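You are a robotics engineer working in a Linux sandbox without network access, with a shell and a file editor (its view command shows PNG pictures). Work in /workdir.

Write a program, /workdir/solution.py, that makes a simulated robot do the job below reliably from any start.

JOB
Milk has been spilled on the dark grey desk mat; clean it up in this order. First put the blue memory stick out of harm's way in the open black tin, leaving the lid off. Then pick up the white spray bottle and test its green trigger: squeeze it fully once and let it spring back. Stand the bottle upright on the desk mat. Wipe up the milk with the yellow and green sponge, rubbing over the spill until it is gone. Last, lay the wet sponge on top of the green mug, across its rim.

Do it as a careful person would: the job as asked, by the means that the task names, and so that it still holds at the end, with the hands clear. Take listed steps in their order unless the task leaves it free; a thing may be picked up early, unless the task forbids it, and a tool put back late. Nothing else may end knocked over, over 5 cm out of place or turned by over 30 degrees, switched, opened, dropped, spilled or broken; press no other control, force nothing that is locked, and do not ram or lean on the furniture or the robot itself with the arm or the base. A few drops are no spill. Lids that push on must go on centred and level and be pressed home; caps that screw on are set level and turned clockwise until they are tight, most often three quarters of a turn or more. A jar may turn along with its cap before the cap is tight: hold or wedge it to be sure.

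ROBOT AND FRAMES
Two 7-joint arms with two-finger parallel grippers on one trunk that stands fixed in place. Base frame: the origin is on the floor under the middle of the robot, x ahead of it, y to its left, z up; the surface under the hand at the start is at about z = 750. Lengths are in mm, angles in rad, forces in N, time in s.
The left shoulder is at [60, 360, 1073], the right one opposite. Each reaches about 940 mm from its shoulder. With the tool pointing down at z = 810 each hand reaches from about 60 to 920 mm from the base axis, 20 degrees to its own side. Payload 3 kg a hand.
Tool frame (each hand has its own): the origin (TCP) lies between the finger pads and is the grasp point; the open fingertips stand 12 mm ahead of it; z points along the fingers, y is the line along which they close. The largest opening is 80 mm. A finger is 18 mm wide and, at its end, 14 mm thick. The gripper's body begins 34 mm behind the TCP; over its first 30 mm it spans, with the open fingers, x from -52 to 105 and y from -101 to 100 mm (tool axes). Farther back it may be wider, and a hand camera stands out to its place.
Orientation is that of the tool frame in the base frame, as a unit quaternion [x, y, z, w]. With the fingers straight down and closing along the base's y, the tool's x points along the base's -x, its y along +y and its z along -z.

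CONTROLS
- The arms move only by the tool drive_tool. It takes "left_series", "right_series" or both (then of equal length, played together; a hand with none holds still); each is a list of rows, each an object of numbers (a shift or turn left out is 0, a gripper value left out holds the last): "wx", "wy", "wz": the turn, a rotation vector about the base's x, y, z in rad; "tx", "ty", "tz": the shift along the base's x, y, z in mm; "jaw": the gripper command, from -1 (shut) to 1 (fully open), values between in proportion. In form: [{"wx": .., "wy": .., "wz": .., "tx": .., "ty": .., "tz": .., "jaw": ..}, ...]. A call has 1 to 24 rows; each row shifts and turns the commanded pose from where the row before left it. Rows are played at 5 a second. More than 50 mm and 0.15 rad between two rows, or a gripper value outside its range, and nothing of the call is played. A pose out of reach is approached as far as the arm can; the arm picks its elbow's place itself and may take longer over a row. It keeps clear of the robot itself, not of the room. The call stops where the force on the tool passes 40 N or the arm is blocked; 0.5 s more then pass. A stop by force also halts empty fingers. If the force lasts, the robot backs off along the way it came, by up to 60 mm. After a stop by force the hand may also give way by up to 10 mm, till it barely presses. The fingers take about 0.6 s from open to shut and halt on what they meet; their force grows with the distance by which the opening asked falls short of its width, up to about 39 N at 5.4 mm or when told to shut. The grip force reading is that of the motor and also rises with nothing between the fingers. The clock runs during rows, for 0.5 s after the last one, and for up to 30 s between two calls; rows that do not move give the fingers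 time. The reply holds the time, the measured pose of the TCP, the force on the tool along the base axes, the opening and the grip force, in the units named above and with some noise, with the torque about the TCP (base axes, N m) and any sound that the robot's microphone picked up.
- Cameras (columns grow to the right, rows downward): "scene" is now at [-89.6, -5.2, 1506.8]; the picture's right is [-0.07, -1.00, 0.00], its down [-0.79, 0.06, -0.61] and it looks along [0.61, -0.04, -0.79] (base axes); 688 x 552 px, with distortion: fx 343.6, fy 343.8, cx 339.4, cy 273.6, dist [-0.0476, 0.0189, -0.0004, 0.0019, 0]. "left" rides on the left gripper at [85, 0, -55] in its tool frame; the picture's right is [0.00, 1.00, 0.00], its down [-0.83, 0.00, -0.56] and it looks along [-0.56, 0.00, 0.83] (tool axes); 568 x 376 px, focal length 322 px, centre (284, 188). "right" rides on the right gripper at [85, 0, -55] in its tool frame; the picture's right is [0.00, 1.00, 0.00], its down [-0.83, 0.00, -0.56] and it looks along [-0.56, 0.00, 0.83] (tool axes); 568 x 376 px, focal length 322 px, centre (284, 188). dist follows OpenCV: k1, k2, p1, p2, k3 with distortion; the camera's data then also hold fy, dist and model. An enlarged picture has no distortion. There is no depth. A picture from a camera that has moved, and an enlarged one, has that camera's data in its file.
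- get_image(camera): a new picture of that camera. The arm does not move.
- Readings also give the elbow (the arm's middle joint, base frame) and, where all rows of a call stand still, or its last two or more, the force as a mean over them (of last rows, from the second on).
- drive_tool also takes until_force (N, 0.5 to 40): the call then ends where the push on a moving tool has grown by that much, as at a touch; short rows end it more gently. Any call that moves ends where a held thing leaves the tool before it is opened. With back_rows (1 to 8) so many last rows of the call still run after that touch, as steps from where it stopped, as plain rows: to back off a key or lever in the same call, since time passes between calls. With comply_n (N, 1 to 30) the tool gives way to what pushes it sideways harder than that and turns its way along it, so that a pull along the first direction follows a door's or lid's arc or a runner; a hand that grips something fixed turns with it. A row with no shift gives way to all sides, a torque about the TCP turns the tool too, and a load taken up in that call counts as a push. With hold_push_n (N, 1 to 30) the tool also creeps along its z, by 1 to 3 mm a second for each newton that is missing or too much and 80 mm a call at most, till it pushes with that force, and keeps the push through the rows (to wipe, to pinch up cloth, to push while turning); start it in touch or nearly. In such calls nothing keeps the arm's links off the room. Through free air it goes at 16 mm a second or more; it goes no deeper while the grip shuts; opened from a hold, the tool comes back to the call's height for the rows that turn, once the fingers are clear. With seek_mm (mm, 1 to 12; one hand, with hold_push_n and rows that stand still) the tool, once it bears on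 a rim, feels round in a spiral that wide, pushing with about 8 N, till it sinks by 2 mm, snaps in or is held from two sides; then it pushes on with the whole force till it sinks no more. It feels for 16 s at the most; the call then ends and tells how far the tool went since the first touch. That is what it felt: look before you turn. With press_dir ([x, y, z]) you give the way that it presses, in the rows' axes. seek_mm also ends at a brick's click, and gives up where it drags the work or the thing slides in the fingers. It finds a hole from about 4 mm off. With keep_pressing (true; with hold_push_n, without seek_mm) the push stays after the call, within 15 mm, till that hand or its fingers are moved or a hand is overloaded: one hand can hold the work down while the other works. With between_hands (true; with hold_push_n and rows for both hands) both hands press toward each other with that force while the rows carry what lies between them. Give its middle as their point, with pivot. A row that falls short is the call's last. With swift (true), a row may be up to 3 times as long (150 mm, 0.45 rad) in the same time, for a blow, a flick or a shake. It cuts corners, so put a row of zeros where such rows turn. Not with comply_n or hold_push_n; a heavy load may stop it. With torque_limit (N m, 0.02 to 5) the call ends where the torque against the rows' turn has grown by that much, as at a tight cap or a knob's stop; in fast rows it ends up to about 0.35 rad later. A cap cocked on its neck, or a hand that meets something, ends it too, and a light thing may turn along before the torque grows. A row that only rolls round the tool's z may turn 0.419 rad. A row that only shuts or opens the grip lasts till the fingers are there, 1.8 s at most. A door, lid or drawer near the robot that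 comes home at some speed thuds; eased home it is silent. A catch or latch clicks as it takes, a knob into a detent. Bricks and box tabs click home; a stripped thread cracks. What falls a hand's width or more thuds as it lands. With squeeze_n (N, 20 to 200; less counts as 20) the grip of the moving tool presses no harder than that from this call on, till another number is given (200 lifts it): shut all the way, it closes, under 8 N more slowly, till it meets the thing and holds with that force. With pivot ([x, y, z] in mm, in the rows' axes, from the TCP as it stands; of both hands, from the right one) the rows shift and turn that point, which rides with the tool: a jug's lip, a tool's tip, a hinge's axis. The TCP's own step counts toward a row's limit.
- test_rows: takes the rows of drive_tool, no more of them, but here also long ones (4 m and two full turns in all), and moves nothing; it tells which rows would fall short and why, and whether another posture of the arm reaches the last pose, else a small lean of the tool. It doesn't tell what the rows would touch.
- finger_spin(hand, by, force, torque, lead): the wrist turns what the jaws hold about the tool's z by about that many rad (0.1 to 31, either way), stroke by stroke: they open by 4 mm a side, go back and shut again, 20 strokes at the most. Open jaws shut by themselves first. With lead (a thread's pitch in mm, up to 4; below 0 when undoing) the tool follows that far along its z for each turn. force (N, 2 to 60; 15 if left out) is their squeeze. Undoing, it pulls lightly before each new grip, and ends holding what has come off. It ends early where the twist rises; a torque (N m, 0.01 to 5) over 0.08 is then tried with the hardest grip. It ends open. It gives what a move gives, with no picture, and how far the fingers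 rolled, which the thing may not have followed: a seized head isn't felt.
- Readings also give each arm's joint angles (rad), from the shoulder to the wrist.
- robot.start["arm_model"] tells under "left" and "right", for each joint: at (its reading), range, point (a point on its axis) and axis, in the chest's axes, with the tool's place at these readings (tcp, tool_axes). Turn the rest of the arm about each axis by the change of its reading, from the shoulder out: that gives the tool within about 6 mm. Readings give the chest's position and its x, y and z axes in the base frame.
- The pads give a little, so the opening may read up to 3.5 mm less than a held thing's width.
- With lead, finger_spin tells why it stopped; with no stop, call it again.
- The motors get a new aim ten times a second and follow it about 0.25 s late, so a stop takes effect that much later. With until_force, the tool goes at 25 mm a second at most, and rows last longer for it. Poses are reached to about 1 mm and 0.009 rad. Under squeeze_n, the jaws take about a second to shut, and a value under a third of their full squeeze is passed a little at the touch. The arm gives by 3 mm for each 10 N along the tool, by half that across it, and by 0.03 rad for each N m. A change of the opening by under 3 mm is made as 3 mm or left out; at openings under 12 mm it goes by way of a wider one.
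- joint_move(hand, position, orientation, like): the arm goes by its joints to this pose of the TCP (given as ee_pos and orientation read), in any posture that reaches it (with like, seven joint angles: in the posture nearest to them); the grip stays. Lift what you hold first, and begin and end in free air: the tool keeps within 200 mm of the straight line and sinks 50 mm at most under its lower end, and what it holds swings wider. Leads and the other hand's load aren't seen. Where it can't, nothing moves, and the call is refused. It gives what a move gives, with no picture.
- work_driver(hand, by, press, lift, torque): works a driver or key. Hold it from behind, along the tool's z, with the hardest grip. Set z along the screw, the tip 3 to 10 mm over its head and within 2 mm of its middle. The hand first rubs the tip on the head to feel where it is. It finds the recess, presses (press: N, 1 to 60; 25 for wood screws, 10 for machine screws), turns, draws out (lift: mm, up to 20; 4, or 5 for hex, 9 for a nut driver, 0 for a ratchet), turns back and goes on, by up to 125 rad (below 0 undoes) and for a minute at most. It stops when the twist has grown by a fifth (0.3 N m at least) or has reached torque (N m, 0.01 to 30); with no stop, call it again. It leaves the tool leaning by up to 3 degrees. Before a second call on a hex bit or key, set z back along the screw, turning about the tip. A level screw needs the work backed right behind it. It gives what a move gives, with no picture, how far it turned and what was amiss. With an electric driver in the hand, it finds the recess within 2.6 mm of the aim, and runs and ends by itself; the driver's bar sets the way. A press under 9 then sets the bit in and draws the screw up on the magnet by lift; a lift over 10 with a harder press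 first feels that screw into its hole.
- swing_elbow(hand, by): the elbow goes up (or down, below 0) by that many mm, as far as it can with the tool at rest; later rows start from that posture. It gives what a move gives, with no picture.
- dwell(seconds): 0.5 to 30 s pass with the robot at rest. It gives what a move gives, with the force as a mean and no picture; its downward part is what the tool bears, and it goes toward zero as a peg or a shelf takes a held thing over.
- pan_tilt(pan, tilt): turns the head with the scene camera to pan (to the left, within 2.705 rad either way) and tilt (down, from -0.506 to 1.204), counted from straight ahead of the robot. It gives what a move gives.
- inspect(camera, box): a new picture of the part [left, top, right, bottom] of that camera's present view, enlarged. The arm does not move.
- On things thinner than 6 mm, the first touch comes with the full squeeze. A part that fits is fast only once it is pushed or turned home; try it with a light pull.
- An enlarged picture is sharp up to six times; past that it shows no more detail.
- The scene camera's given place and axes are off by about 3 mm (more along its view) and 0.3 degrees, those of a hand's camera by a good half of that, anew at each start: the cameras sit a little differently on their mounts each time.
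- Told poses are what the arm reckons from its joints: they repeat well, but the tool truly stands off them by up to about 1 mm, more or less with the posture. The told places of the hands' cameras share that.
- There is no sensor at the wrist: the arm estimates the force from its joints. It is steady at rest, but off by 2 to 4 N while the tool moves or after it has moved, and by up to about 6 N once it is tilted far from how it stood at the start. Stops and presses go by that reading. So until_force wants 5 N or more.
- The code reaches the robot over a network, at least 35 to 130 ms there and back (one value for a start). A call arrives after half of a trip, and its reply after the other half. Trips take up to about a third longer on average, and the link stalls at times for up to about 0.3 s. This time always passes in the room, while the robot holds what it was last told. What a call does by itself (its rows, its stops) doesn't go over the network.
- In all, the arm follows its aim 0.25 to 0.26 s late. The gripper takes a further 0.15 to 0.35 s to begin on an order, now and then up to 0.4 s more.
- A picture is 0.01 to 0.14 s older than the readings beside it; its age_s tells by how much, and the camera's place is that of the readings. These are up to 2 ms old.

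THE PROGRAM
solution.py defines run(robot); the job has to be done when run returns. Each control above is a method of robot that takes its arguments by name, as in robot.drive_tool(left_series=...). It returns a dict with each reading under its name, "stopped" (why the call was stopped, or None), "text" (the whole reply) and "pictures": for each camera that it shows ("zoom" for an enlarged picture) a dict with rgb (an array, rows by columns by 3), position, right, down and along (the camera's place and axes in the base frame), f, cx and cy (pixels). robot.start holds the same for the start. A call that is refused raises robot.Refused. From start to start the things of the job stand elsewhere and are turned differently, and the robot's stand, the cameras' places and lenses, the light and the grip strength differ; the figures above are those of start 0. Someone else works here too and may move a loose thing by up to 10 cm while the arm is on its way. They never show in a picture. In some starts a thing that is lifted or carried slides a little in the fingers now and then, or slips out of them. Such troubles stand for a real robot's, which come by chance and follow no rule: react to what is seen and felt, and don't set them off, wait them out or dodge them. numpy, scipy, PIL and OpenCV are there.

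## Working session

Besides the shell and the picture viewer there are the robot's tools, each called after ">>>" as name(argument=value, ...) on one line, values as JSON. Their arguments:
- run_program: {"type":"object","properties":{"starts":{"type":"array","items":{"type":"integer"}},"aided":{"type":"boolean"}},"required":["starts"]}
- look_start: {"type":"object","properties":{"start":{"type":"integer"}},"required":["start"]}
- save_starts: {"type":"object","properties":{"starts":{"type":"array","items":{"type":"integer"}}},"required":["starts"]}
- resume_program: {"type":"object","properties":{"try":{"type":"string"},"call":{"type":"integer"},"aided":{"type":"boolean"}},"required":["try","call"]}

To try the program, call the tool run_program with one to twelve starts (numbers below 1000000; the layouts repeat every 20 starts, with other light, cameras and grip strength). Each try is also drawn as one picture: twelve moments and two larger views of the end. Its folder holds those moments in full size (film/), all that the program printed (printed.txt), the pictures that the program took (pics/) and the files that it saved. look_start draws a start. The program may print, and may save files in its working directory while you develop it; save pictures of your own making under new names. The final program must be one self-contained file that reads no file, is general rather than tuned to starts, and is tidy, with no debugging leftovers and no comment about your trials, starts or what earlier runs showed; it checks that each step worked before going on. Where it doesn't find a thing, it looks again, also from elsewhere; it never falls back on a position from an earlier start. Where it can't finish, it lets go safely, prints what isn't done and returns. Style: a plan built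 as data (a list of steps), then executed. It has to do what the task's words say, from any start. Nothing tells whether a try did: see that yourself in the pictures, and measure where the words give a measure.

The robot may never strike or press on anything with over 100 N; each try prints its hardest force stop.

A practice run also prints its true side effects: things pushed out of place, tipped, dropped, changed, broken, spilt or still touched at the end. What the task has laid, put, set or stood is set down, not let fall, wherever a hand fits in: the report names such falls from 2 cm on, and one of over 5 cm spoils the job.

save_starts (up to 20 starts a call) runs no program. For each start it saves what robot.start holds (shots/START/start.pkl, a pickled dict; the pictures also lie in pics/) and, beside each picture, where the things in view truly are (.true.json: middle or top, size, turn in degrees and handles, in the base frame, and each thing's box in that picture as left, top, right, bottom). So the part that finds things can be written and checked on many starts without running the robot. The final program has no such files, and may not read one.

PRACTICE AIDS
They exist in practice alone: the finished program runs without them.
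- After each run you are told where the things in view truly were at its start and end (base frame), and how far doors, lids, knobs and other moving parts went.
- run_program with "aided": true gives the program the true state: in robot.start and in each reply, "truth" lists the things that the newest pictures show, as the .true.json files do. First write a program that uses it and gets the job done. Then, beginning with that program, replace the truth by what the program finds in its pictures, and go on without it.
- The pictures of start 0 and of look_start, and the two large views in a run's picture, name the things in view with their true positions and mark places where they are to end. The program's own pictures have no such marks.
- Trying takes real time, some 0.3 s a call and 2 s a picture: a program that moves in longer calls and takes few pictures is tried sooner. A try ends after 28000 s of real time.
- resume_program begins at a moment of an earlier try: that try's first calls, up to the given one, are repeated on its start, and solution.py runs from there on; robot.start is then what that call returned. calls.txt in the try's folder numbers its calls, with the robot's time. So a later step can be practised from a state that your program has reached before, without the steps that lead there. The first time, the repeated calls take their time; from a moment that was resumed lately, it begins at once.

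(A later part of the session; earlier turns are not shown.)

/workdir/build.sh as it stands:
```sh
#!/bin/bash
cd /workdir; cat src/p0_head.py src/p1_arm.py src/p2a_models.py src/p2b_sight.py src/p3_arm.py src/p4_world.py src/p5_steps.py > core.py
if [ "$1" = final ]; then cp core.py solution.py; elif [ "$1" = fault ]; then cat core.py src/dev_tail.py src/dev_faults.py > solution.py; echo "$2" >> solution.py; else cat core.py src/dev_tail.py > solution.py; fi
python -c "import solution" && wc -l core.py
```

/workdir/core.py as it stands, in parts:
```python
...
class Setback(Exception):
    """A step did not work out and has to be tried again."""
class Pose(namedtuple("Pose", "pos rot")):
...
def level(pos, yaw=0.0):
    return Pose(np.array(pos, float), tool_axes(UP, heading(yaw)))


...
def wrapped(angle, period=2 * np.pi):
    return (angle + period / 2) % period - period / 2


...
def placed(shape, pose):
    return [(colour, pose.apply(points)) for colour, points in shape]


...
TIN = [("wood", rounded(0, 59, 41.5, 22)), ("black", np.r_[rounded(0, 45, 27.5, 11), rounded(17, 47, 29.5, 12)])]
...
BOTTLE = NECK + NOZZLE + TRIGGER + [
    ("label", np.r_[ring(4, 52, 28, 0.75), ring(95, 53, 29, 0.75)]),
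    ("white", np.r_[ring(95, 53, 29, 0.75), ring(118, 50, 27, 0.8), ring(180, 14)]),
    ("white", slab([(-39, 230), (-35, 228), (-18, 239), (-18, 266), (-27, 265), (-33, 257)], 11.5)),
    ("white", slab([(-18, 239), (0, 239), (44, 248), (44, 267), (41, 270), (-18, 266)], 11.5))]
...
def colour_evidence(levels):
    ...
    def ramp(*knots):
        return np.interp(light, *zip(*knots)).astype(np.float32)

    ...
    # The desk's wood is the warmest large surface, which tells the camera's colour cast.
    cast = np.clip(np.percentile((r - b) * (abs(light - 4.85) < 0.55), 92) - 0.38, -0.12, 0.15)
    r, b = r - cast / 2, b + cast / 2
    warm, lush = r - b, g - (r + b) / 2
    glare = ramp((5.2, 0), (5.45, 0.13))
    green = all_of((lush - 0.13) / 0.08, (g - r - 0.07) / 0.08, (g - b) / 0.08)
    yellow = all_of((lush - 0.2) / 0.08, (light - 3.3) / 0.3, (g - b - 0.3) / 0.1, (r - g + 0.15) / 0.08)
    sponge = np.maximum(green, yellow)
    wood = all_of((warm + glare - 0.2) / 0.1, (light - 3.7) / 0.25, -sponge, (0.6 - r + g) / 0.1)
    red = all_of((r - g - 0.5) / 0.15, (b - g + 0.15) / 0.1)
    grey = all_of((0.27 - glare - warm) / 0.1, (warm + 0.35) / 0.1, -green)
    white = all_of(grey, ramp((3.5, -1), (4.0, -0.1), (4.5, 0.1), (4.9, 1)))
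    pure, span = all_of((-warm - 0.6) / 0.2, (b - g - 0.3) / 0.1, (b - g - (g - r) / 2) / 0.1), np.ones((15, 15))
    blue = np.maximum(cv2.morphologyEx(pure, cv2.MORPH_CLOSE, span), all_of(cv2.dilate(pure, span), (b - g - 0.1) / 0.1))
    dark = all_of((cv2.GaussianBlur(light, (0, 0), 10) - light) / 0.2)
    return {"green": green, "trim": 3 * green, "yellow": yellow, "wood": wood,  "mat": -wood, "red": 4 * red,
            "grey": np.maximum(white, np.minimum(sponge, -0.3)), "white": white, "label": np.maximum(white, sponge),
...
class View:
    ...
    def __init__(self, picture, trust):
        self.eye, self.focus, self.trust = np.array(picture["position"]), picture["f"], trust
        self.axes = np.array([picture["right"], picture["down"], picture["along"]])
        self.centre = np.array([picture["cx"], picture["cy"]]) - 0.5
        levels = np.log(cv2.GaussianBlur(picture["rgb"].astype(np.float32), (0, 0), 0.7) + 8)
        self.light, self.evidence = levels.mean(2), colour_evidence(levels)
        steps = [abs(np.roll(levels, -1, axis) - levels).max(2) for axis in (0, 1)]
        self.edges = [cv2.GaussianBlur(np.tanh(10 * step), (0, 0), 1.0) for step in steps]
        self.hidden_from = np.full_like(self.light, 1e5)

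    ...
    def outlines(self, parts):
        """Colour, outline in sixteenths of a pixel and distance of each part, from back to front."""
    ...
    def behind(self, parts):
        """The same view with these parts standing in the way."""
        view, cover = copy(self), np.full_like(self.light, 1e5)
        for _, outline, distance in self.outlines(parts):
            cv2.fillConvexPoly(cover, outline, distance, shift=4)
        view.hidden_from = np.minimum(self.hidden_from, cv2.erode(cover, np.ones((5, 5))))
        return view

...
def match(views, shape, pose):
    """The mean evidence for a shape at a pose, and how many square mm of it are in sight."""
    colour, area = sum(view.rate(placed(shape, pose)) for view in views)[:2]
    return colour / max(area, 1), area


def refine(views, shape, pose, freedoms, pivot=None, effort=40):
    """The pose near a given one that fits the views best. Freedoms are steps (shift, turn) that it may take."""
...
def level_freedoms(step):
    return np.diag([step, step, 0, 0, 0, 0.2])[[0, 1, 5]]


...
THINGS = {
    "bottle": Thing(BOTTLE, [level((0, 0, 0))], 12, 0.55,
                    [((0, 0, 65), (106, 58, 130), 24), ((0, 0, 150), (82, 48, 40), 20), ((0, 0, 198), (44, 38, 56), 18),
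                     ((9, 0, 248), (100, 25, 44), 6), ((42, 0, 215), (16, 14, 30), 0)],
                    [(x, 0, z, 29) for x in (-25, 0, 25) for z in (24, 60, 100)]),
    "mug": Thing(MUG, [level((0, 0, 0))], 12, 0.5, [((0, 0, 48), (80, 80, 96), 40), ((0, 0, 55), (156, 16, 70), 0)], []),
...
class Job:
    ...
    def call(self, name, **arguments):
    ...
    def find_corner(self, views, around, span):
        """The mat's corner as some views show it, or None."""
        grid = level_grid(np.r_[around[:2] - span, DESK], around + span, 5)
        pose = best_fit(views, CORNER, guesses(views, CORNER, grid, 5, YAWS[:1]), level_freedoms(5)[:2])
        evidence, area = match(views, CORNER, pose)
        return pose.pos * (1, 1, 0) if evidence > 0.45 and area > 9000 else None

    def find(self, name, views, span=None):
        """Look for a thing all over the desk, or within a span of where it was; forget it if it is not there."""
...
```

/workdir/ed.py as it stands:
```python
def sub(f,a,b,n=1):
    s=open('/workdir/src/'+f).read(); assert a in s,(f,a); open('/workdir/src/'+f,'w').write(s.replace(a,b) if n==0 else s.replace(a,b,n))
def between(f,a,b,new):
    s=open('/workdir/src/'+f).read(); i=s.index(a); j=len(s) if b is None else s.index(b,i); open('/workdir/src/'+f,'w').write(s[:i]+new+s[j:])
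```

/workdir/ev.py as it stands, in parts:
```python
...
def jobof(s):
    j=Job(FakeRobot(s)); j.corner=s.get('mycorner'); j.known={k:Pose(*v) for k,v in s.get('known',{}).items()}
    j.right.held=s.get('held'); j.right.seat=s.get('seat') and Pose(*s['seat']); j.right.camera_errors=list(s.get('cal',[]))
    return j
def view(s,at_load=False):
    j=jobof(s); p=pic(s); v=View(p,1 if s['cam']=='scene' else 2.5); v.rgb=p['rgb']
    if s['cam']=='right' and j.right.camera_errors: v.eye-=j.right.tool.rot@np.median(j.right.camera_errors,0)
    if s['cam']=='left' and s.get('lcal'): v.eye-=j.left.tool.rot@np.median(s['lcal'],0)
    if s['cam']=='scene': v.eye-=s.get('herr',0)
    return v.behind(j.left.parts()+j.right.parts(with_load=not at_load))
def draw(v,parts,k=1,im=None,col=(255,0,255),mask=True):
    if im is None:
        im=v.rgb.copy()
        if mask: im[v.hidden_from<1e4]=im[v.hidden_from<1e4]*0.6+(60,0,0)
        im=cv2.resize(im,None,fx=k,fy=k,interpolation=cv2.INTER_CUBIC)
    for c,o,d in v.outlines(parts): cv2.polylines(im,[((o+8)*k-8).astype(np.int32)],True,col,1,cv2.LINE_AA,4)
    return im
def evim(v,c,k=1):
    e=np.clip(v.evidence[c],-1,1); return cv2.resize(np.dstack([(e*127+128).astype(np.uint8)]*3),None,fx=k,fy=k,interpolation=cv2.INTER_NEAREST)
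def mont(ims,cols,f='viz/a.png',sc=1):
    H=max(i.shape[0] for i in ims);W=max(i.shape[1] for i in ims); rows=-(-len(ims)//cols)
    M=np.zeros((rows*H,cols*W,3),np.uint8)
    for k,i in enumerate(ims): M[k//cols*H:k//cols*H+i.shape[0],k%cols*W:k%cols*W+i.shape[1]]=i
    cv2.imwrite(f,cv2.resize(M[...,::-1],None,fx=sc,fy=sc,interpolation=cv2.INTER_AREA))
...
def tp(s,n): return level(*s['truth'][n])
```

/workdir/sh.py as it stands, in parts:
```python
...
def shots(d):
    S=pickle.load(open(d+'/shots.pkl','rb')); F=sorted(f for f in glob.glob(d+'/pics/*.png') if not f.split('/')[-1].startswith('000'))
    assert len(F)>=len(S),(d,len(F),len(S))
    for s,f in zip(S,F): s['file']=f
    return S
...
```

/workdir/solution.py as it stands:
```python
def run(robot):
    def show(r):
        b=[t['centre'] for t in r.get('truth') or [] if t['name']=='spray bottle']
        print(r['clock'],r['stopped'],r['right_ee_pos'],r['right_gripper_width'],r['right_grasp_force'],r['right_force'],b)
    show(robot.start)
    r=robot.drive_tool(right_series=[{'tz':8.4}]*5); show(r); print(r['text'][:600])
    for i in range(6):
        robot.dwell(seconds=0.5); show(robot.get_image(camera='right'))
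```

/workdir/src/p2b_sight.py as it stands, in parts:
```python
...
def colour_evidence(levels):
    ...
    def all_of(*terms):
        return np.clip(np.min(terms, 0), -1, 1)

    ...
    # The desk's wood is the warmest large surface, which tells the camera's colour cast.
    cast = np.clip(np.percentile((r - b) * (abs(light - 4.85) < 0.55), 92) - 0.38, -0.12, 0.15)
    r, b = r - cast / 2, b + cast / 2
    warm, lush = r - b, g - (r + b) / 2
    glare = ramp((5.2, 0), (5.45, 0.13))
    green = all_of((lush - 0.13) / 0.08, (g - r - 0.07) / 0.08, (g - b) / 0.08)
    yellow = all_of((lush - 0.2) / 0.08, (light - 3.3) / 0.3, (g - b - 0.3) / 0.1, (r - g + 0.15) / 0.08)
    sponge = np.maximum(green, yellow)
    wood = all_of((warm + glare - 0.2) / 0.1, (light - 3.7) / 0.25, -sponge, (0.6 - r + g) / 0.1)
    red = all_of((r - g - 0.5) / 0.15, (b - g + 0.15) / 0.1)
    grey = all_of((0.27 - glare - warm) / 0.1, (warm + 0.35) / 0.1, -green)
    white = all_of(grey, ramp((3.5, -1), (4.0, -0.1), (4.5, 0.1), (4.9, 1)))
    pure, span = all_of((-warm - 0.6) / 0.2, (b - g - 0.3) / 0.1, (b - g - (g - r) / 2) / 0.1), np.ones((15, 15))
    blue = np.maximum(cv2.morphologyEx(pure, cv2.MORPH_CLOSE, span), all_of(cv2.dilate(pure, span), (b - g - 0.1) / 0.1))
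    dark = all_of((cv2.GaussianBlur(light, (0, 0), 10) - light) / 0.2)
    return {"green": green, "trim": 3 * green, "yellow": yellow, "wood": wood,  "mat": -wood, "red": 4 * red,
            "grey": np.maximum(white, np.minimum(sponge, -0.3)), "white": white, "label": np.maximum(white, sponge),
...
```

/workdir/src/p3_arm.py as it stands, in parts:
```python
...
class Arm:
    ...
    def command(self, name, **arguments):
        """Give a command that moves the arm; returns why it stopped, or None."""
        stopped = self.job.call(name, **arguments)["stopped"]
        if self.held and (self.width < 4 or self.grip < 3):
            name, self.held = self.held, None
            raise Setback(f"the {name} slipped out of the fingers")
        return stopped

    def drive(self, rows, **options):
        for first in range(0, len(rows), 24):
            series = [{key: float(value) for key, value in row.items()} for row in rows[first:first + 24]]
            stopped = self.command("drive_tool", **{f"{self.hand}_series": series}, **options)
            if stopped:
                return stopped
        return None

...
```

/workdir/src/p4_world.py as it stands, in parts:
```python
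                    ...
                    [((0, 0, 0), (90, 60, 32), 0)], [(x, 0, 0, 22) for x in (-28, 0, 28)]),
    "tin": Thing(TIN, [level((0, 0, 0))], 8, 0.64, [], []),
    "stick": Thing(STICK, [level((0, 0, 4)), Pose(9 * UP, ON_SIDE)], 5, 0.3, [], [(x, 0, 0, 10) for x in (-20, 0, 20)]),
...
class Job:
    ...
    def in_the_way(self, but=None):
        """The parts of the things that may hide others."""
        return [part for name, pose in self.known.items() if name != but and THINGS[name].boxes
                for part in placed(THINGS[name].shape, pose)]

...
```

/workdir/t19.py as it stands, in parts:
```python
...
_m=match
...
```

```bash
cd /workdir && python - <<'E'
from ed import *
between('p3_arm.py','    def command(','    def drive(','''    def command(self, name, **arguments):
        """Give a command that moves the arm; returns why it stopped, or None."""
        def slack():
            return self.width < 4 or self.grip < 3

        stopped = self.job.call(name, **arguments)["stopped"]
        if self.held and slack():
            # Fingers that are still closing may catch the thing again, further along.
            self.job.call("dwell", seconds=1.5)
            if not slack():
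                raise Setback(f"the {self.held} slid in the fingers")
            lost, self.held = self.held, None
            raise Setback(f"the {lost} slipped out of the fingers")
        return stopped

''')
E
./build.sh >/dev/null; cat sh.py; cut -c1-170 runs/022_start42/log.txt | sed -n 14,60p; cat > t21.py <<'E'
from ev import *
ims=[]
S=shots('runs/022_start44')
for s in S:
    if s['n'] in (83,97,106):
        v=view(s); p=tp(s,'tin'); print(s['n'],match([v],TIN,p))
        ims+= [draw(v,placed(TIN,p)),evim(v,'black'),evim(v,'wood')]
mont(ims,3,sc=0.9)
E
python t21.py
```

```text
import pickle,glob,numpy as np,cv2
def shots(d):
    S=pickle.load(open(d+'/shots.pkl','rb')); F=sorted(f for f in glob.glob(d+'/pics/*.png') if not f.split('/')[-1].startswith('000'))
    assert len(F)>=len(S),(d,len(F),len(S))
    for s,f in zip(S,F): s['file']=f
    return S
def pic(s):
    p=dict(s['pic']); p['rgb']=cv2.imread(s['file'])[...,::-1].copy(); return p
if __name__=='__main__':
    import sys
    # sh.py dirs-glob tag[:cam] ...
    for d in sorted(glob.glob('runs/'+sys.argv[1])):
        for s in shots(d):
            if s['tag'] in sys.argv[2:] or s['tag']+':'+s['cam'] in sys.argv[2:]: print(s['file'])
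 18 milk 556 895 [58. 26.] [116.  94.]
 18 ===== stow_stick 20.6 cpu 6
 19 choose [5] [ 649.2 -650.8  764. ] z [   0.    0. -100.] room 27 [-0.5  0.6 -0.   1.8  0.   0.8 -1.7]
 24 find stick 30 ev 0.87 1057 [ 647.4 -666.9  754. ] 75  err [-0.6  0.1  0. ] 0.0
 29 down stick [-0.7  0.4 -0.2] ev 0.88 926 grip at [15.   1.5 10. ]
 31 take stick 17.4 22.9
 32 choose [353] [ 511.8 -501.7  768.4] z [-14.6  -9.4 -98.5] room 45 [ 1.1  1.2 -1.4  2.3  1.2  1.1 -1.6]
 34 FAULT slip stick joint_move [ 436.8 -612.8  817.5]
 36 SETBACK the stick slipped out of the fingers
 38 choose [0] [ 388.7 -549.4 1150. ] z [   0.    0. -100.] room 134 [-0.5 -0.6 -0.   2.4 -0.   1.3 -0.5]
 44 corner None ev 0.42 16480 
 44 corner [ 358.6 -325.4    0. ] ev 0.94 18592 [-5.4  4.6  0. ]
 44 find bottle None ev 0.89 26534 [ 385.  -403.7  750. ] -83  err [ 1.3 -0.1  0. ] 0.0
 44 find mug None ev 0.73 19238 [ 644.2 -396.   750. ] -85  err [1.8 0.2 0. ] -2.7
 44 find sponge None ev 0.73 13455 [ 601.4 -278.6  770. ] 90  err [1.4 1.4 0. ] 0.5
 44 find tin None ev 0.78 11285 [ 490.7 -515.1  750. ] 33  err [1.7 0.9 0. ] 1.4
 44 find stick None ev 0.47 1905 [ 459.  -639.6  754. ] 142  err [0.  0.4 0. ] -0.1
 45 choose [0] [ 462.1 -642.   764. ] z [   0.    0. -100.] room 47 [-0.1  0.2 -0.5  2.4  0.2  0.5 -0.1]
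 49 find stick 30 ev 0.84 904 [ 459.6 -641.   754. ] 142  err [ 0.6 -1.   0. ] 0.1
 53 down stick [-0.4 -0.6  0.1] ev 0.65 698 grip at [-4.  0. 10.]
 55 take stick 17.2 23.0
 56 choose [362] [ 504.3 -506.2  774.5] z [-28.6 -18.8 -94. ] room 36 [ 0.9  0.7 -1.1  2.3  0.5  0.9 -1.1]
 62 SETBACK the bottle is no longer where it was
 63 choose [0] [ 388.7 -549.4 1150. ] z [   0.    0. -100.] room 135 [-0.5 -0.6 -0.   2.4 -0.   1.3 -0.5]
 69 corner None ev 0.44 16459 
 69 corner [ 358.6 -325.4    0. ] ev 0.94 18583 [-5.3  4.6  0. ]
 69 find bottle None ev 0.89 26451 [ 384.9 -403.6  750. ] -83  err [ 1.2 -0.1  0. ] -0.3
 69 find mug None ev 0.71 19245 [ 644.9 -395.7  750. ] -83  err [2.5 0.5 0. ] -1.2
 69 find sponge None ev 0.73 13494 [ 600.8 -278.9  770. ] 90  err [0.8 1.1 0. ] 0.1
 69 find tin None ev 0.78 11362 [ 490.  -515.7  750. ] 33  err [1.  0.3 0. ] 1.1
 69 choose [362] [ 503.6 -506.8  774.5] z [-28.6 -18.7 -94. ] room 37 [ 0.9  0.7 -1.1  2.3  0.4  0.9 -1.1]
 74 SETBACK the bottle is no longer where it was
 75 choose [0] [ 388.7 -549.4 1150. ] z [   0.    0. -100.] room 135 [-0.5 -0.6 -0.   2.4 -0.   1.3 -0.5]
 81 corner None ev 0.41 16338 
 81 corner [ 358.6 -325.4    0. ] ev 0.94 18594 [-5.4  4.6  0. ]
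 81 find bottle None ev 0.89 26429 [ 384.6 -403.8  750. ] -83  err [ 0.9 -0.2  0. ] -0.4
 81 find mug None ev 0.71 19255 [ 644.2 -396.5  750. ] -84  err [ 1.9 -0.3  0. ] -1.9
 81 find sponge None ev 0.73 13497 [ 600.8 -279.   770. ] 90  err [0.8 1.  0. ] -0.3
 81 find tin None ev 0.79 11393 [ 490.3 -515.8  750. ] 32  err [1.3 0.2 0. ] 0.3
 81 choose [353] [ 502.8 -507.9  770.9] z [-14.7  -9.3 -98.5] room 42 [ 1.1  1.1 -1.4  2.3  1.2  1.1 -1.6]
 88 find tin 30 ev 0.85 8316 [ 489.6 -516.2  750. ] 33  err [ 0.6 -0.2  0. ] 0.5
 91 STOP drive_tool stopped in row 9 (right hand): the force on the tool changed [ 502.8 -508.1  771.8] 17.2 23.1
 91 release stick [ 502.8 -508.1  771.8] [ 498.8 -510.7  762.8] [0.1, 1.1, 2.4]
 92 MOVED stick [ 497. -512.  763.] -> [ 498. -514.  758.] -2.57 tilt 90
 95 find tin 10 ev 0.82 9081 [ 490.3 -516.9  750. ] 32  err [0.3 0.1 0. ] 0.3
 95 find stick 30 ev 0.90 956 [ 498.6 -513.4  758. ] -147  err [0.6 0.6 0. ] -0.0
 95 ===== squeeze_trigger 138.7 cpu 29
83 (np.float64(0.3331963432854857), np.float64(7943.57852326609))
97 (np.float64(0.3747544439177789), np.float64(7944.084135221057))
106 (np.float64(0.3566019304861434), np.float64(8136.071116443237))
```

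View /workdir/viz/a.png

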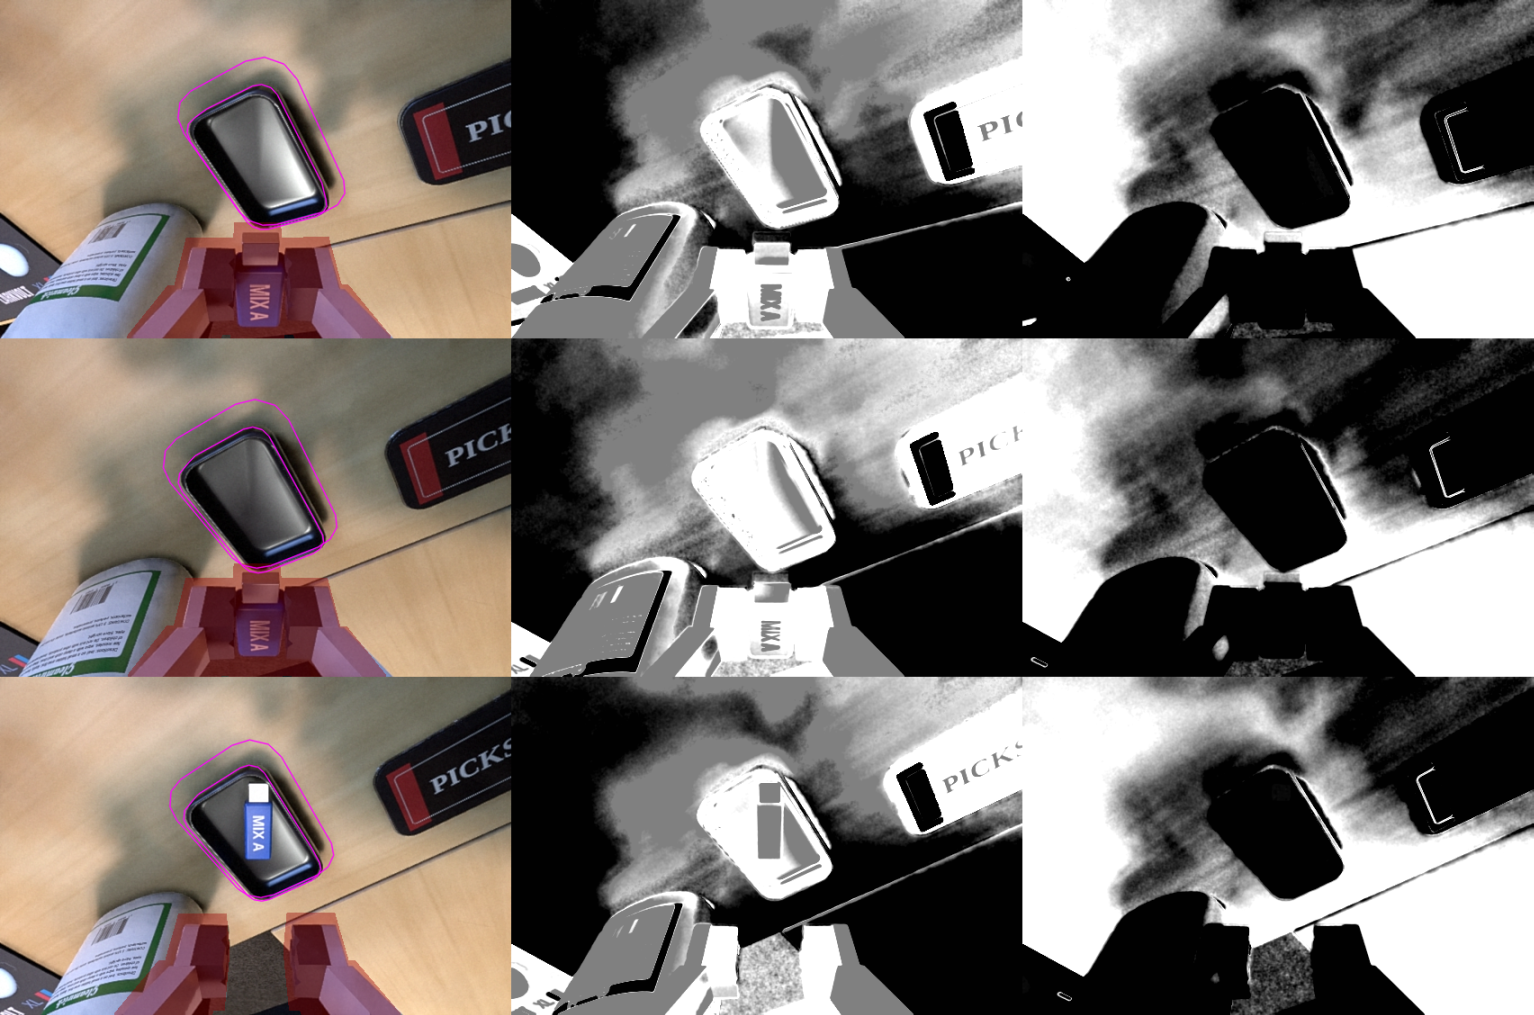

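```bash
cd /workdir && cat t20.py; cat > t22.py <<'E'
from ev import *
rows=[]
for d in sorted(glob.glob('runs/01[679]_*')+glob.glob('runs/022_*')):
    S=[s for s in shots(d) if s['tag']=='stow_stick' and s['cam']=='right' and s['held']=='stick' and 'tin' in s['truth'] and np.linalg.norm(np.array(s['read']['right_ee_pos'])-s['truth']['tin'][0])<130]
    if not S: continue
    s=S[0]; v=view(s); p=tp(s,'tin')
    lv=np.log(cv2.GaussianBlur(v.rgb.astype(np.float32),(0,0),.7)+8); r,g,b=cv2.split(lv); light=lv.mean(2)
    cast=np.percentile((r-b)*(abs(light-4.85)<0.55),92)-0.38
    lab=np.zeros(light.shape,np.uint8)
    for k,(c,o,_) in enumerate(v.outlines(placed(TIN,p))): cv2.fillConvexPoly(lab,o,k+1,shift=4)
    ring_=(lab==1)&(cv2.dilate((lab==2).view(np.uint8),np.ones((9,9)))==0)&(v.hidden_from>1e4); ins=(cv2.erode((lab==2).view(np.uint8),np.ones((9,9)))>0)&(v.hidden_from>1e4)
    f=lambda a:' '.join('%5.2f'%x for x in np.percentile(a,[15,50,85]))
    print(d[5:].ljust(12),'ev %.2f cast %5.2f'%(match([v],TIN,p)[0],cast),'| ring warm',f((r-b)[ring_]),'light',f(light[ring_]),'| in warm',f((r-b)[ins]),'light',f(light[ins]))
E
python t22.py
```

```text
from ev import *
import sys,ev
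M={}
_m=match
def match(v,s,p): M['m']=_m(v,s,p); return M['m']
ev.match=match
RUNS=sorted(sum([glob.glob('runs/%s*'%p) for p in sys.argv[1:]],[]))
THINGS['tin']=THINGS['tin']._replace(least=-1)
for d in RUNS:
    S=shots(d); out=[]
    for s in [s for s in S if s['cam']=='right' and s['held']=='stick' and s['read']['right_ee_pos'][2]<900][1:4]+get(S,'stow_stick')[-1:]:
        v=view(s); j=jobof(s); t=tp(s,'tin')
        if np.linalg.norm((j.right.pos-t.pos)[:2])>40: continue
        j.known['tin']=level(t.pos+(3,-2,0),t.yaw+.03); j.find('tin',[v],30); p=j.known['tin']
        out.append('%.2f %s %.0f'%(M['m'][0],(p.pos-t.pos)[:2],np.degrees(wrapped(p.yaw-t.yaw,np.pi))))
    print(d[-2:],' | '.join(out))
016_start11  ev 0.64 cast  0.04 | ring warm  0.11  0.28  0.45 light  4.41  4.83  5.00 | in warm -0.39 -0.24 -0.04 light  2.58  3.35  3.69
016_start12  ev 0.78 cast -0.06 | ring warm  0.17  0.26  0.36 light  4.53  4.86  5.19 | in warm -0.47 -0.40 -0.09 light  2.63  3.83  4.43
016_start15  ev 0.56 cast  0.14 | ring warm  0.17  0.45  0.58 light  4.44  4.73  4.99 | in warm -0.49 -0.40 -0.06 light  2.73  3.81  4.63
016_start8   ev 0.58 cast  0.06 | ring warm  0.20  0.27  0.35 light  4.73  4.93  5.12 | in warm -0.17 -0.02  0.09 light  2.59  3.29  3.78
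017_start13  ev 0.91 cast -0.00 | ring warm  0.29  0.32  0.37 light  5.03  5.15  5.23 | in warm -0.13 -0.03  0.05 light  2.82  3.47  3.81
017_start16  ev 0.67 cast -0.11 | ring warm -0.07  0.20  0.34 light  4.30  4.79  5.06 | in warm -0.60 -0.48 -0.14 light  2.75  3.94  4.52
017_start17  ev 0.49 cast -0.04 | ring warm -0.04  0.19  0.57 light  3.83  4.76  4.96 | in warm -0.30 -0.21 -0.09 light  2.87  3.86  4.16
017_start18  ev 0.57 cast -0.08 | ring warm  0.11  0.14  0.18 light  4.65  4.78  4.91 | in warm -0.27 -0.13 -0.06 light  2.74  3.46  4.46
017_start19  ev 0.89 cast -0.06 | ring warm  0.19  0.22  0.26 light  4.75  4.93  5.39 | in warm -0.23 -0.12 -0.05 light  2.76  3.34  3.92
017_start20  ev 0.47 cast  0.02 | ring warm  0.06  0.21  0.44 light  4.11  4.50  4.72 | in warm -0.19 -0.06  0.06 light  2.47  2.89  3.62
017_start21  ev 0.73 cast  0.11 | ring warm  0.31  0.39  0.52 light  4.75  4.86  5.07 | in warm -0.22 -0.05  0.11 light  2.56  3.37  3.89
017_start22  ev 0.74 cast  0.02 | ring warm  0.13  0.33  0.44 light  4.88  5.08  5.21 | in warm -0.34 -0.21  0.02 light  2.87  3.48  4.10
017_start23  ev 0.57 cast  0.08 | ring warm  0.31  0.46  0.65 light  3.15  4.74  5.03 | in warm -0.02  0.15  0.37 light  2.87  3.31  3.94
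017_start9   ev 0.51 cast  0.02 | ring warm  0.18  0.26  0.30 light  4.63  4.93  5.08 | in warm -0.27 -0.13  0.20 light  2.59  2.87  3.87
019_start24  ev 0.78 cast  0.16 | ring warm  0.29  0.45  0.57 light  4.47  4.64  4.78 | in warm -0.02  0.15  0.21 light  2.57  3.14  3.33
019_start25  ev 0.63 cast -0.03 | ring warm  0.16  0.33  0.60 light  3.72  4.37  4.91 | in warm -0.33 -0.16 -0.03 light  2.80  3.30  3.87
019_start26  ev 0.75 cast  0.19 | ring warm  0.18  0.52  0.65 light  4.71  4.91  5.08 | in warm -0.17  0.00  0.13 light  2.67  3.25  3.69
019_start27  ev 0.68 cast  0.05 | ring warm  0.08  0.33  0.47 light  4.30  4.83  5.06 | in warm -0.47 -0.33  0.00 light  3.02  3.84  4.00
019_start29  ev 0.73 cast  0.09 | ring warm  0.37  0.41  0.48 light  4.83  5.11  5.22 | in warm -0.10  0.14  0.25 light  3.01  3.36  3.85
019_start30  ev 0.89 cast  0.10 | ring warm  0.35  0.46  0.49 light  4.77  5.07  5.15 | in warm -0.20 -0.07  0.08 light  2.73  3.34  3.59
019_start34  ev 0.88 cast  0.09 | ring warm  0.31  0.41  0.48 light  4.90  5.10  5.26 | in warm -0.25 -0.10  0.02 light  3.04  3.72  3.98
019_start36  ev 0.71 cast  0.02 | ring warm  0.10  0.31  0.46 light  4.35  4.81  5.21 | in warm -0.41 -0.34 -0.02 light  2.99  4.15  4.47
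019_start37  ev 0.73 cast  0.02 | ring warm  0.18  0.25  0.32 light  4.70  4.86  5.07 | in warm -0.18 -0.12  0.05 light  2.48  3.23  3.92
019_start43  ev 0.67 cast  0.02 | ring warm  0.24  0.34  0.38 light  4.27  4.78  5.15 | in warm -0.16  0.00  0.42 light  2.69  2.93  3.66
022_start40  ev 0.77 cast  0.13 | ring warm  0.36  0.45  0.53 light  4.96  5.07  5.18 | in warm -0.28 -0.10  0.12 light  3.01  3.58  3.94
022_start42  ev 0.78 cast  0.01 | ring warm  0.15  0.30  0.45 light  4.34  4.61  4.93 | in warm -0.17 -0.11 -0.02 light  2.70  3.14  3.53
022_start44  ev 0.33 cast  0.02 | ring warm  0.11  0.20  0.39 light  4.11  4.82  5.10 | in warm -0.05 -0.00  0.01 light  2.68  4.62  5.20
022_start45  ev 0.57 cast  0.20 | ring warm  0.19  0.51  0.84 light  3.87  4.52  5.02 | in warm -0.29 -0.08  0.12 light  2.95  3.45  3.96
```

```bash
cd /workdir && cat t19.py; cat > t20.py <<'E'
from ev import *
import sys,ev,re
src=open('core.py').read()
M={}
RUNS=sorted(sum([glob.glob('runs/%s*'%p) for p in ('016','017','019','022')],[]))
def trial(label,subs):
    G={}; s_=src
    for a,b in subs: assert a in s_,a; s_=s_.replace(a,b)
    exec(s_,ev.__dict__); _m=ev.match
    def match(v,s,p): M['m']=_m(v,s,p); return M['m']
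    ev.match=match
    ev.THINGS['tin']=ev.THINGS['tin']._replace(least=-1); E=[];V=[];A=[]
    for d in RUNS:
        S=shots(d)
        for s in [s for s in S if s['cam']=='right' and s['tag']=='stow_stick' and 'tin' in s['truth'] and s['read']['right_ee_pos'][2]<900][:6]:
            j=ev.jobof(s); t=ev.tp(s,'tin')
            if np.linalg.norm((j.right.pos-t.pos)[:2])>40: continue
            v=ev.view(s)
            j.known['tin']=ev.level(t.pos+(3,-2,0),t.yaw+.03); j.find('tin',[v],30); p=j.known['tin']
            V.append(M['m'][0]); E.append((np.linalg.norm((p.pos-t.pos)[:2]),abs(np.degrees(wrapped(p.yaw-t.yaw,np.pi)))))
    V=np.array(V);E=np.array(E); np.set_printoptions(precision=2)
    print(label,len(V),'ev',np.sort(V)[:6],np.median(V),'pos',np.sort(E[:,0])[-5:],E[:,0].mean(),'yaw',np.sort(E[:,1])[-3:],flush=True)
T={'base':[], 'w15':[('glare - 0.2) / 0.1','glare - 0.15) / 0.1')], 'w10':[('glare - 0.2) / 0.1','glare - 0.1) / 0.1')],
 'ramp':[('glare - 0.2) / 0.1','glare - ramp((4.0, 0.2), (4.6, 0.1))) / 0.1')]}
for k in sys.argv[1:]: trial(k,T[k])
E
(python t20.py base w15 > /tmp/a.txt &  python t20.py w10 ramp > /tmp/b.txt; wait); cat /tmp/a.txt /tmp/b.txt
```

```text
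from ev import *
import sys,os
RUNS=sorted(sum([glob.glob('runs/%s*'%p) for p in sys.argv[1:]],[]))
M={}
_m=match
def match(v,s,p): M['m']=_m(v,s,p); return M['m']
import ev; ev.match=match
PER=dict(bottle=2,mug=2,sponge=1,tin=1,stick=2)
def err(n,p,t): return '%5.1f %4d'%(np.linalg.norm((p.pos-t.pos)[:2]),np.degrees(wrapped(p.yaw-t.yaw,PER[n]*np.pi)))
for d in RUNS:
    S=shots(d); ss=[s for s in S if s['n'] in (14,16) and s['cam']!='left']; nxt=[s for s in S if s['n']>16][0]
    ss[1]['herr']=nxt['herr']; V=[view(s) for s in ss]; j=jobof(nxt); j.known={}; out=[]
    for n in THINGS:
        if n not in os.environ.get('N',n): j.known[n]=tp(ss[1],n); continue
        j.find(n,V); p=j.known.get(n); t=tp(ss[1],n); o='%s %.2f %s'%(n,M['m'][0],'   NONE   ' if p is None else err(n,p,t))
        # absent test
        k=dict(j.known); j.known.pop(n,None); V2=[]
        for v in V:
            c=[('',v.eye+(t.apply(1.25*(q-q.mean(0))+q.mean(0))-v.eye)*0.2) for c,q in THINGS[n].shape if c!="wood"]; V2.append(v.behind(c))
        j.find(n,V2); o+=' (%.2f%s)'%(M['m'][0],' %s'%(j.known[n].pos-j.corner)[:2].astype(int) if n in j.known else ''); j.known=k; out.append(o)
    print(d[-2:],'|'.join(out),flush=True)
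base 53 ev [0.48 0.48 0.48 0.52 0.57 0.58] 0.7537573008852333 pos [ 8.97 10.54 14.08 22.47 42.87] 3.172209603782098 yaw [1.1  1.2  1.62]
w15 53 ev [0.54 0.54 0.55 0.58 0.61 0.63] 0.7892202896425498 pos [ 5.57  9.71 13.86 16.07 42.89] 3.0140442940724563 yaw [1.83 1.99 2.01]
w10 53 ev [0.6  0.6  0.6  0.66 0.66 0.68] 0.8140591824701373 pos [ 5.11  8.78 14.16 14.89 44.24] 3.0234312091802718 yaw [1.14 1.92 1.94]
ramp 53 ev [0.6  0.6  0.6  0.67 0.68 0.69] 0.8217864485350486 pos [ 5.05  8.33 14.12 15.03 44.22] 3.063407920060182 yaw [0.97 1.49 2.14]
```

```bash
cd /workdir && sed -i "s/            V.append(M\['m'\]\[0\]);/            if np.linalg.norm((p.pos-t.pos)[:2])>4.5: print(d,s['n'],s['file'],M['m'],p.pos-t.pos,j.right.pos-t.pos)\n            V.append(M['m'][0]);/" t20.py && python t20.py ramp
```

```text
runs/017_start23 39 runs/017_start23/pics/047_right.png (np.float64(0.771903208553728), np.float64(6789.590261863345)) [  8.7 -11.1   0. ] [-3.3  8.3 89.9]
runs/017_start23 47 runs/017_start23/pics/057_right.png (np.float64(0.7772088028289883), np.float64(6544.204105112908)) [ 23.6 -37.4   0. ] [  3.4  -3.  137.5]
runs/017_start9 47 runs/017_start9/pics/057_right.png (np.float64(0.8407689324891908), np.float64(6164.57562471963)) [  0.9 -15.    0. ] [  2.4 -11.9 129.9]
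runs/019_start29 46 runs/019_start29/pics/056_right.png (np.float64(0.9105101742080747), np.float64(8234.60869750596)) [ 1.6 -4.8  0. ] [  1.5  19.7 126.3]
runs/022_start40 66 runs/022_start40/pics/080_right.png (np.float64(0.8440319822711927), np.float64(7706.775033428432)) [ 7.9 -2.8  0. ] [ 29.5 -26.4 118.4]
ramp 53 ev [0.6  0.6  0.6  0.67 0.68 0.69] 0.8217864485350486 pos [ 5.05  8.33 14.12 15.03 44.22] 3.063407920060182 yaw [0.97 1.49 2.14]
```

```bash
cd /workdir && cat > t21.py <<'E'
from ev import *
ims=[]
for d,n in (('017_start23',39),('017_start23',47),('017_start9',47),('022_start40',66)):
  for s in shots('runs/'+d):
    if s['n']==n:
        v=view(s); p=tp(s,'tin'); j=jobof(s); j.known['tin']=p; j.find('tin',[v],30); print(s['n'],s['cam'],s['pic']['position'],s['read']['right_ee_pos'],match([v],TIN,p),j.known['tin'].pos-p.pos)
        ims+= [draw(v,placed(TIN,j.known['tin']),im=draw(v,placed(TIN,p)),col=(0,255,255))]
mont(ims,2,sc=0.9)
E
python t21.py
```

```text
39 right [ 539.6 -640.5  845.5] [587.7, -728.7, 839.9] (np.float64(0.5719757940541911), np.float64(5854.527494571831)) [  8.5 -10.9   0. ]
47 right [ 545.5 -652.1  893.9] [594.4, -740.0, 887.5] (np.float64(0.8303484437775109), np.float64(2937.7174834321077)) [ 23.2 -37.5   0. ]
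47 right [ 516.6 -693.9  902.8] [510.4, -792.9, 879.9] (np.float64(0.7396955612939544), np.float64(4797.235738478193)) [  1.1 -15.1   0. ]
66 right [ 401.6 -614.1  923.7] [480.5, -645.4, 868.4] (np.float64(0.8311929796545874), np.float64(6905.4538888966135)) [10.3 -3.5  0. ]
```

View /workdir/viz/a.png

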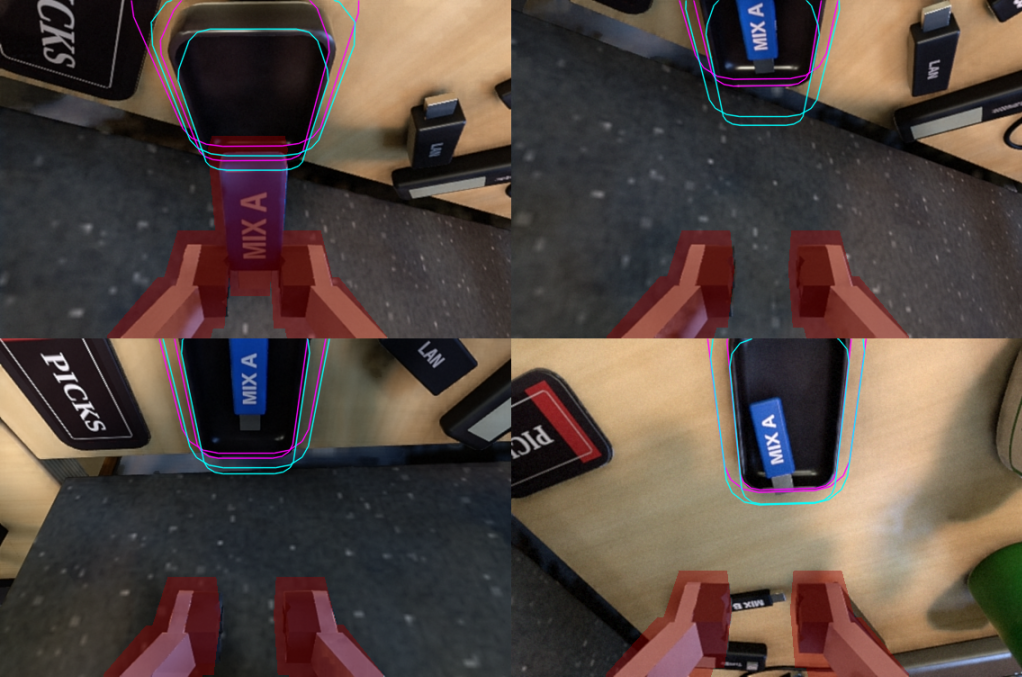

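```bash
cd /workdir && python - <<'E'
from ed import *
sub('p2b_sight.py','''    wood = all_of((warm + glare - 0.2) / 0.1,''','''    wood = all_of((warm - ramp((4.0, 0.2), (4.6, 0.1), (5.2, 0.1), (5.45, 0))) / 0.1,''')
E
./build.sh; (N="tin stick" python t19.py 019 > /tmp/a.txt & N="tin stick" python t19.py 017 022 > /tmp/b.txt; wait); cat /tmp/a.txt /tmp/b.txt; cat > t23.py <<'E'
from ev import *
import ev
M={}
_m=match
def match(v,s,p): M['m']=_m(v,s,p); return M['m']
ev.match=match
for d in sorted(glob.glob('runs/019*')+glob.glob('runs/022*')+glob.glob('runs/017*')):
    S=shots(d); out=[]; c=[s['corner'] for s in S if s['corner'] is not None][0]
    for s in [s for s in S if s['n'] in (12,14,16,18) and s['cam']!='left']:
        s['herr']=0; v=view(s); j=jobof(s); p=j.find_corner([v],c+(5,-5,0),30)
        out.append('%.2f %s'%(M['m'][0],None if p is None else (p-c)[:2]))
    print(d[-2:],' | '.join(out))
E
python t23.py
```

```text
1263 core.py
24 tin 0.81   2.4    0 (0.53)|stick 0.68   1.6    0 (0.15)
25 tin 0.79   1.6   -1 (0.48)|stick 0.48   1.3    1 (0.16)
26 tin 0.81   2.5    0 (0.54)|stick 0.62   6.7    1 (0.14)
27 tin 0.80   2.6    1 (0.53)|stick 0.40   5.3    0 (0.12)
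29 tin 0.86   2.7    2 (0.56)|stick 0.53   3.2    0 (0.22)
30 tin 0.84   2.3    0 (0.38)|stick 0.56   1.4    0 (0.07)
34 tin 0.82   1.1    0 (0.48)|stick 0.54   2.0    1 (0.00)
36 tin 0.77   2.6    0 (0.54)|stick 0.63   1.7    0 (0.13)
37 tin 0.84   1.6    1 (0.41)|stick 0.52   2.9    0 (0.14)
43 tin 0.84   4.4   -2 (0.44)|stick 0.66   4.0    1 (0.11)
13 tin 0.81   0.8    1 (0.45)|stick 0.55   2.3    0 (0.22)
16 tin 0.79   2.6   -1 (0.56)|stick 0.65   6.4    0 (0.19)
17 tin 0.81   1.7    0 (0.49)|stick 0.48   3.6    1 (0.11)
18 tin 0.82   1.0   -1 (0.44)|stick 0.53   4.6    1 (0.29)
19 tin 0.81   0.5    0 (0.35)|stick 0.42   3.3    0 (0.06)
20 tin 0.86   3.0    0 (0.43)|stick 0.53   3.4    1 (0.17)
21 tin 0.83   4.0   -1 (0.36)|stick 0.69   2.2    2 (0.18)
22 tin 0.81   1.6    0 (0.30)|stick 0.49   2.2    2 (0.26)
23 tin 0.82   3.4   -1 (0.44)|stick 0.61   1.4    0 (0.23)
t9 tin 0.87   4.2    0 (0.54)|stick 0.52   2.2    1 (0.20)
40 tin 0.82   1.2    0 (0.42)|stick 0.53   4.3    2 (0.12)
41 tin 0.84   2.7    1 (0.49)|stick 0.64   3.8   -3 (0.03)
42 tin 0.81   1.3    0 (0.34)|stick 0.38   3.3    0 (0.11)
44 tin 0.85   1.5    0 (0.58)|stick 0.63   2.9    1 (0.22)
45 tin 0.78   2.3    0 (0.49)|stick 0.46   5.1    1 (-0.01)
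13 0.94 [-0.1  8.2] | 0.94 [1.6 1.4] | 0.94 [-0.3  8.5] | 0.96 [-2.6  6.9]
16 0.95 [ 0.8 -0.3] | 0.84 [-1.7  1.4] | 0.95 [ 0.9 -0.9] | 0.96 [ 0.6 -0.5]
17 0.94 [-3.9 -2.4] | 0.56 [-2.3 -2.4] | 0.94 [-4.2 -2.5] | 0.96 [-5.1 -4.1]
18 0.95 [-5.1  5.9] | 0.93 [ 2.  -1.8] | 0.96 [-5.6  6.6] | 0.97 [-7.3  4.2]
19 0.95 [-4.8  3. ] | 0.94 [0.3 0.9] | 0.95 [-4.6  3.7] | 0.96 [-6.3  1.4]
20 0.94 [ 5.3 -2.6] | 0.87 [-2.2 -2.8] | 0.93 [ 4.9 -3.1] | 0.95 [ 4.8 -3.4]
21 0.94 [ 7.1 -9.2] | 0.64 [ 4.5 -2.7] | 0.94 [  6.9 -11. ] | 0.95 [ 7.6 -9.8]
22 0.95 [-1.6 -6.3] | 0.43 None | 0.96 [-2.9 -5. ] | 0.95 [-2.5 -8.7]
23 0.96 [-8.2  0. ] | 0.84 [ 1.2 -1.3] | 0.96 [-8.1  0.8] | 0.23 None
t9 0.93 [ 3.  -1.6] | 0.94 [ 3.2 -1.7] | 0.93 [ 2.6 -3.1] | 0.63 None
24 0.94 [1.1 2.4] | 0.84 [ 2.8 -1.2] | 0.95 [2.  2.1] | 0.97 [-0.2  2.1]
25 0.96 [ 7.9 -0.6] | 0.79 [2.  0.4] | 0.96 [8.3 0.3] | 0.97 [5.8 1.3]
26 0.96 [1.2 3. ] | 0.59 [-1.1 -0.5] | 0.94 [2. 3.] | 0.96 [0.  2.3]
27 0.96 [-3.2 -4.7] | 0.92 [-0.8 -1.4] | 0.96 [-3.4 -3.5] | 0.97 [-4.5 -5.4]
29 0.96 [-4.4 -1.8] | 0.94 [2.9 3. ] | 0.96 [-5.6 -0.8] | 0.96 [-4.3 -4. ]
30 0.94 [-2.6  2. ] | 0.70 [-3.7 -1.1] | 0.95 [-2.6  2. ] | 0.95 [-3.7  1.3]
34 0.95 [-4.8 -0.9] | 0.89 [1.7 1. ] | 0.95 [-5.  -0.9] | 0.96 [-5.1 -2.2]
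36 0.94 [ 1.1 -2.4] | 0.85 [ 1.6 -0.4] | 0.94 [-0.5 -2.3] | 0.95 [ 0.6 -3.7]
37 0.95 [ 3.8 -7.4] | 0.57 [-0.6  0.8] | 0.95 [ 1.6 -6.4] | 0.96 [ 2.7 -8.5]
43 0.94 [ 1.2 -0.5] | 0.82 [ 0.9 -0.1] | 0.96 [-0.9 -0.9] | 0.96 [-1.5 -2.2]
40 0.95 [1.  2.8] | 0.88 [2.1 0. ] | 0.96 [0.7 4.4] | 0.97 [-1.1  2.1]
41 0.95 [-6.4  2.3] | 0.71 [-0.1  2. ] | 0.96 [-7.5  3.6] | 0.97 [-8.8  0.2]
42 0.94 [-5.3  4.6] | 0.39 None | 0.94 [-4.9  4.7] | 0.94 [-6.7  3. ]
44 0.96 [ 5.1 -7.3] | 0.82 [1. 0.] | 0.96 [ 4.6 -6.5] | 0.96 [ 4.8 -7.1]
45 0.94 [-3.2  0.3] | 0.80 [ 2.6 -0.2] | 0.94 [-3.4 -0.1] | 0.96 [-3.6 -1.5]
```

```bash
cd /workdir && python - <<'E'
from ed import *
sub('p4_world.py','8, 0.64, [], [])','8, 0.67, [], [])')
E
./build.sh; cat > t21.py <<'E'
from ev import *
ims=[]
for s in shots('runs/022_start44'):
    if s['n'] in (83,97,106): print(match([view(s)],TIN,tp(s,'tin')))
for d,n in (('022_start42',62),('022_start42',74)):
  for s in shots('runs/'+d):
    if s['n']==n:
        v=view(s); j=jobof(s); p=j.known['bottle']; v=v.behind(j.in_the_way(but='bottle')); q=refine([v],BOTTLE,p,level_freedoms(8)[:2]); print(match([v],BOTTLE,p),match([v],BOTTLE,q),q.pos-p.pos)
        ims+= [draw(v,placed(BOTTLE,q),im=draw(v,placed(BOTTLE,p)),col=(0,255,255))]
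mont(ims,2,sc=0.9)
E
python t21.py
```

```text
1263 core.py
(np.float64(0.48676551012068414), np.float64(7943.57852326609))
(np.float64(0.5221535317656628), np.float64(7944.084135221057))
(np.float64(0.5130053227834198), np.float64(8136.071116443237))
(np.float64(0.02026596194155387), np.float64(7276.339847966975)) (np.float64(-0.023167111981360625), np.float64(7762.949304654184)) [-10.8   8.4   0. ]
(np.float64(0.020072795432023616), np.float64(7181.762392774683)) (np.float64(-0.03277492783667706), np.float64(7730.933923525173)) [-11.2   8.7   0. ]
```

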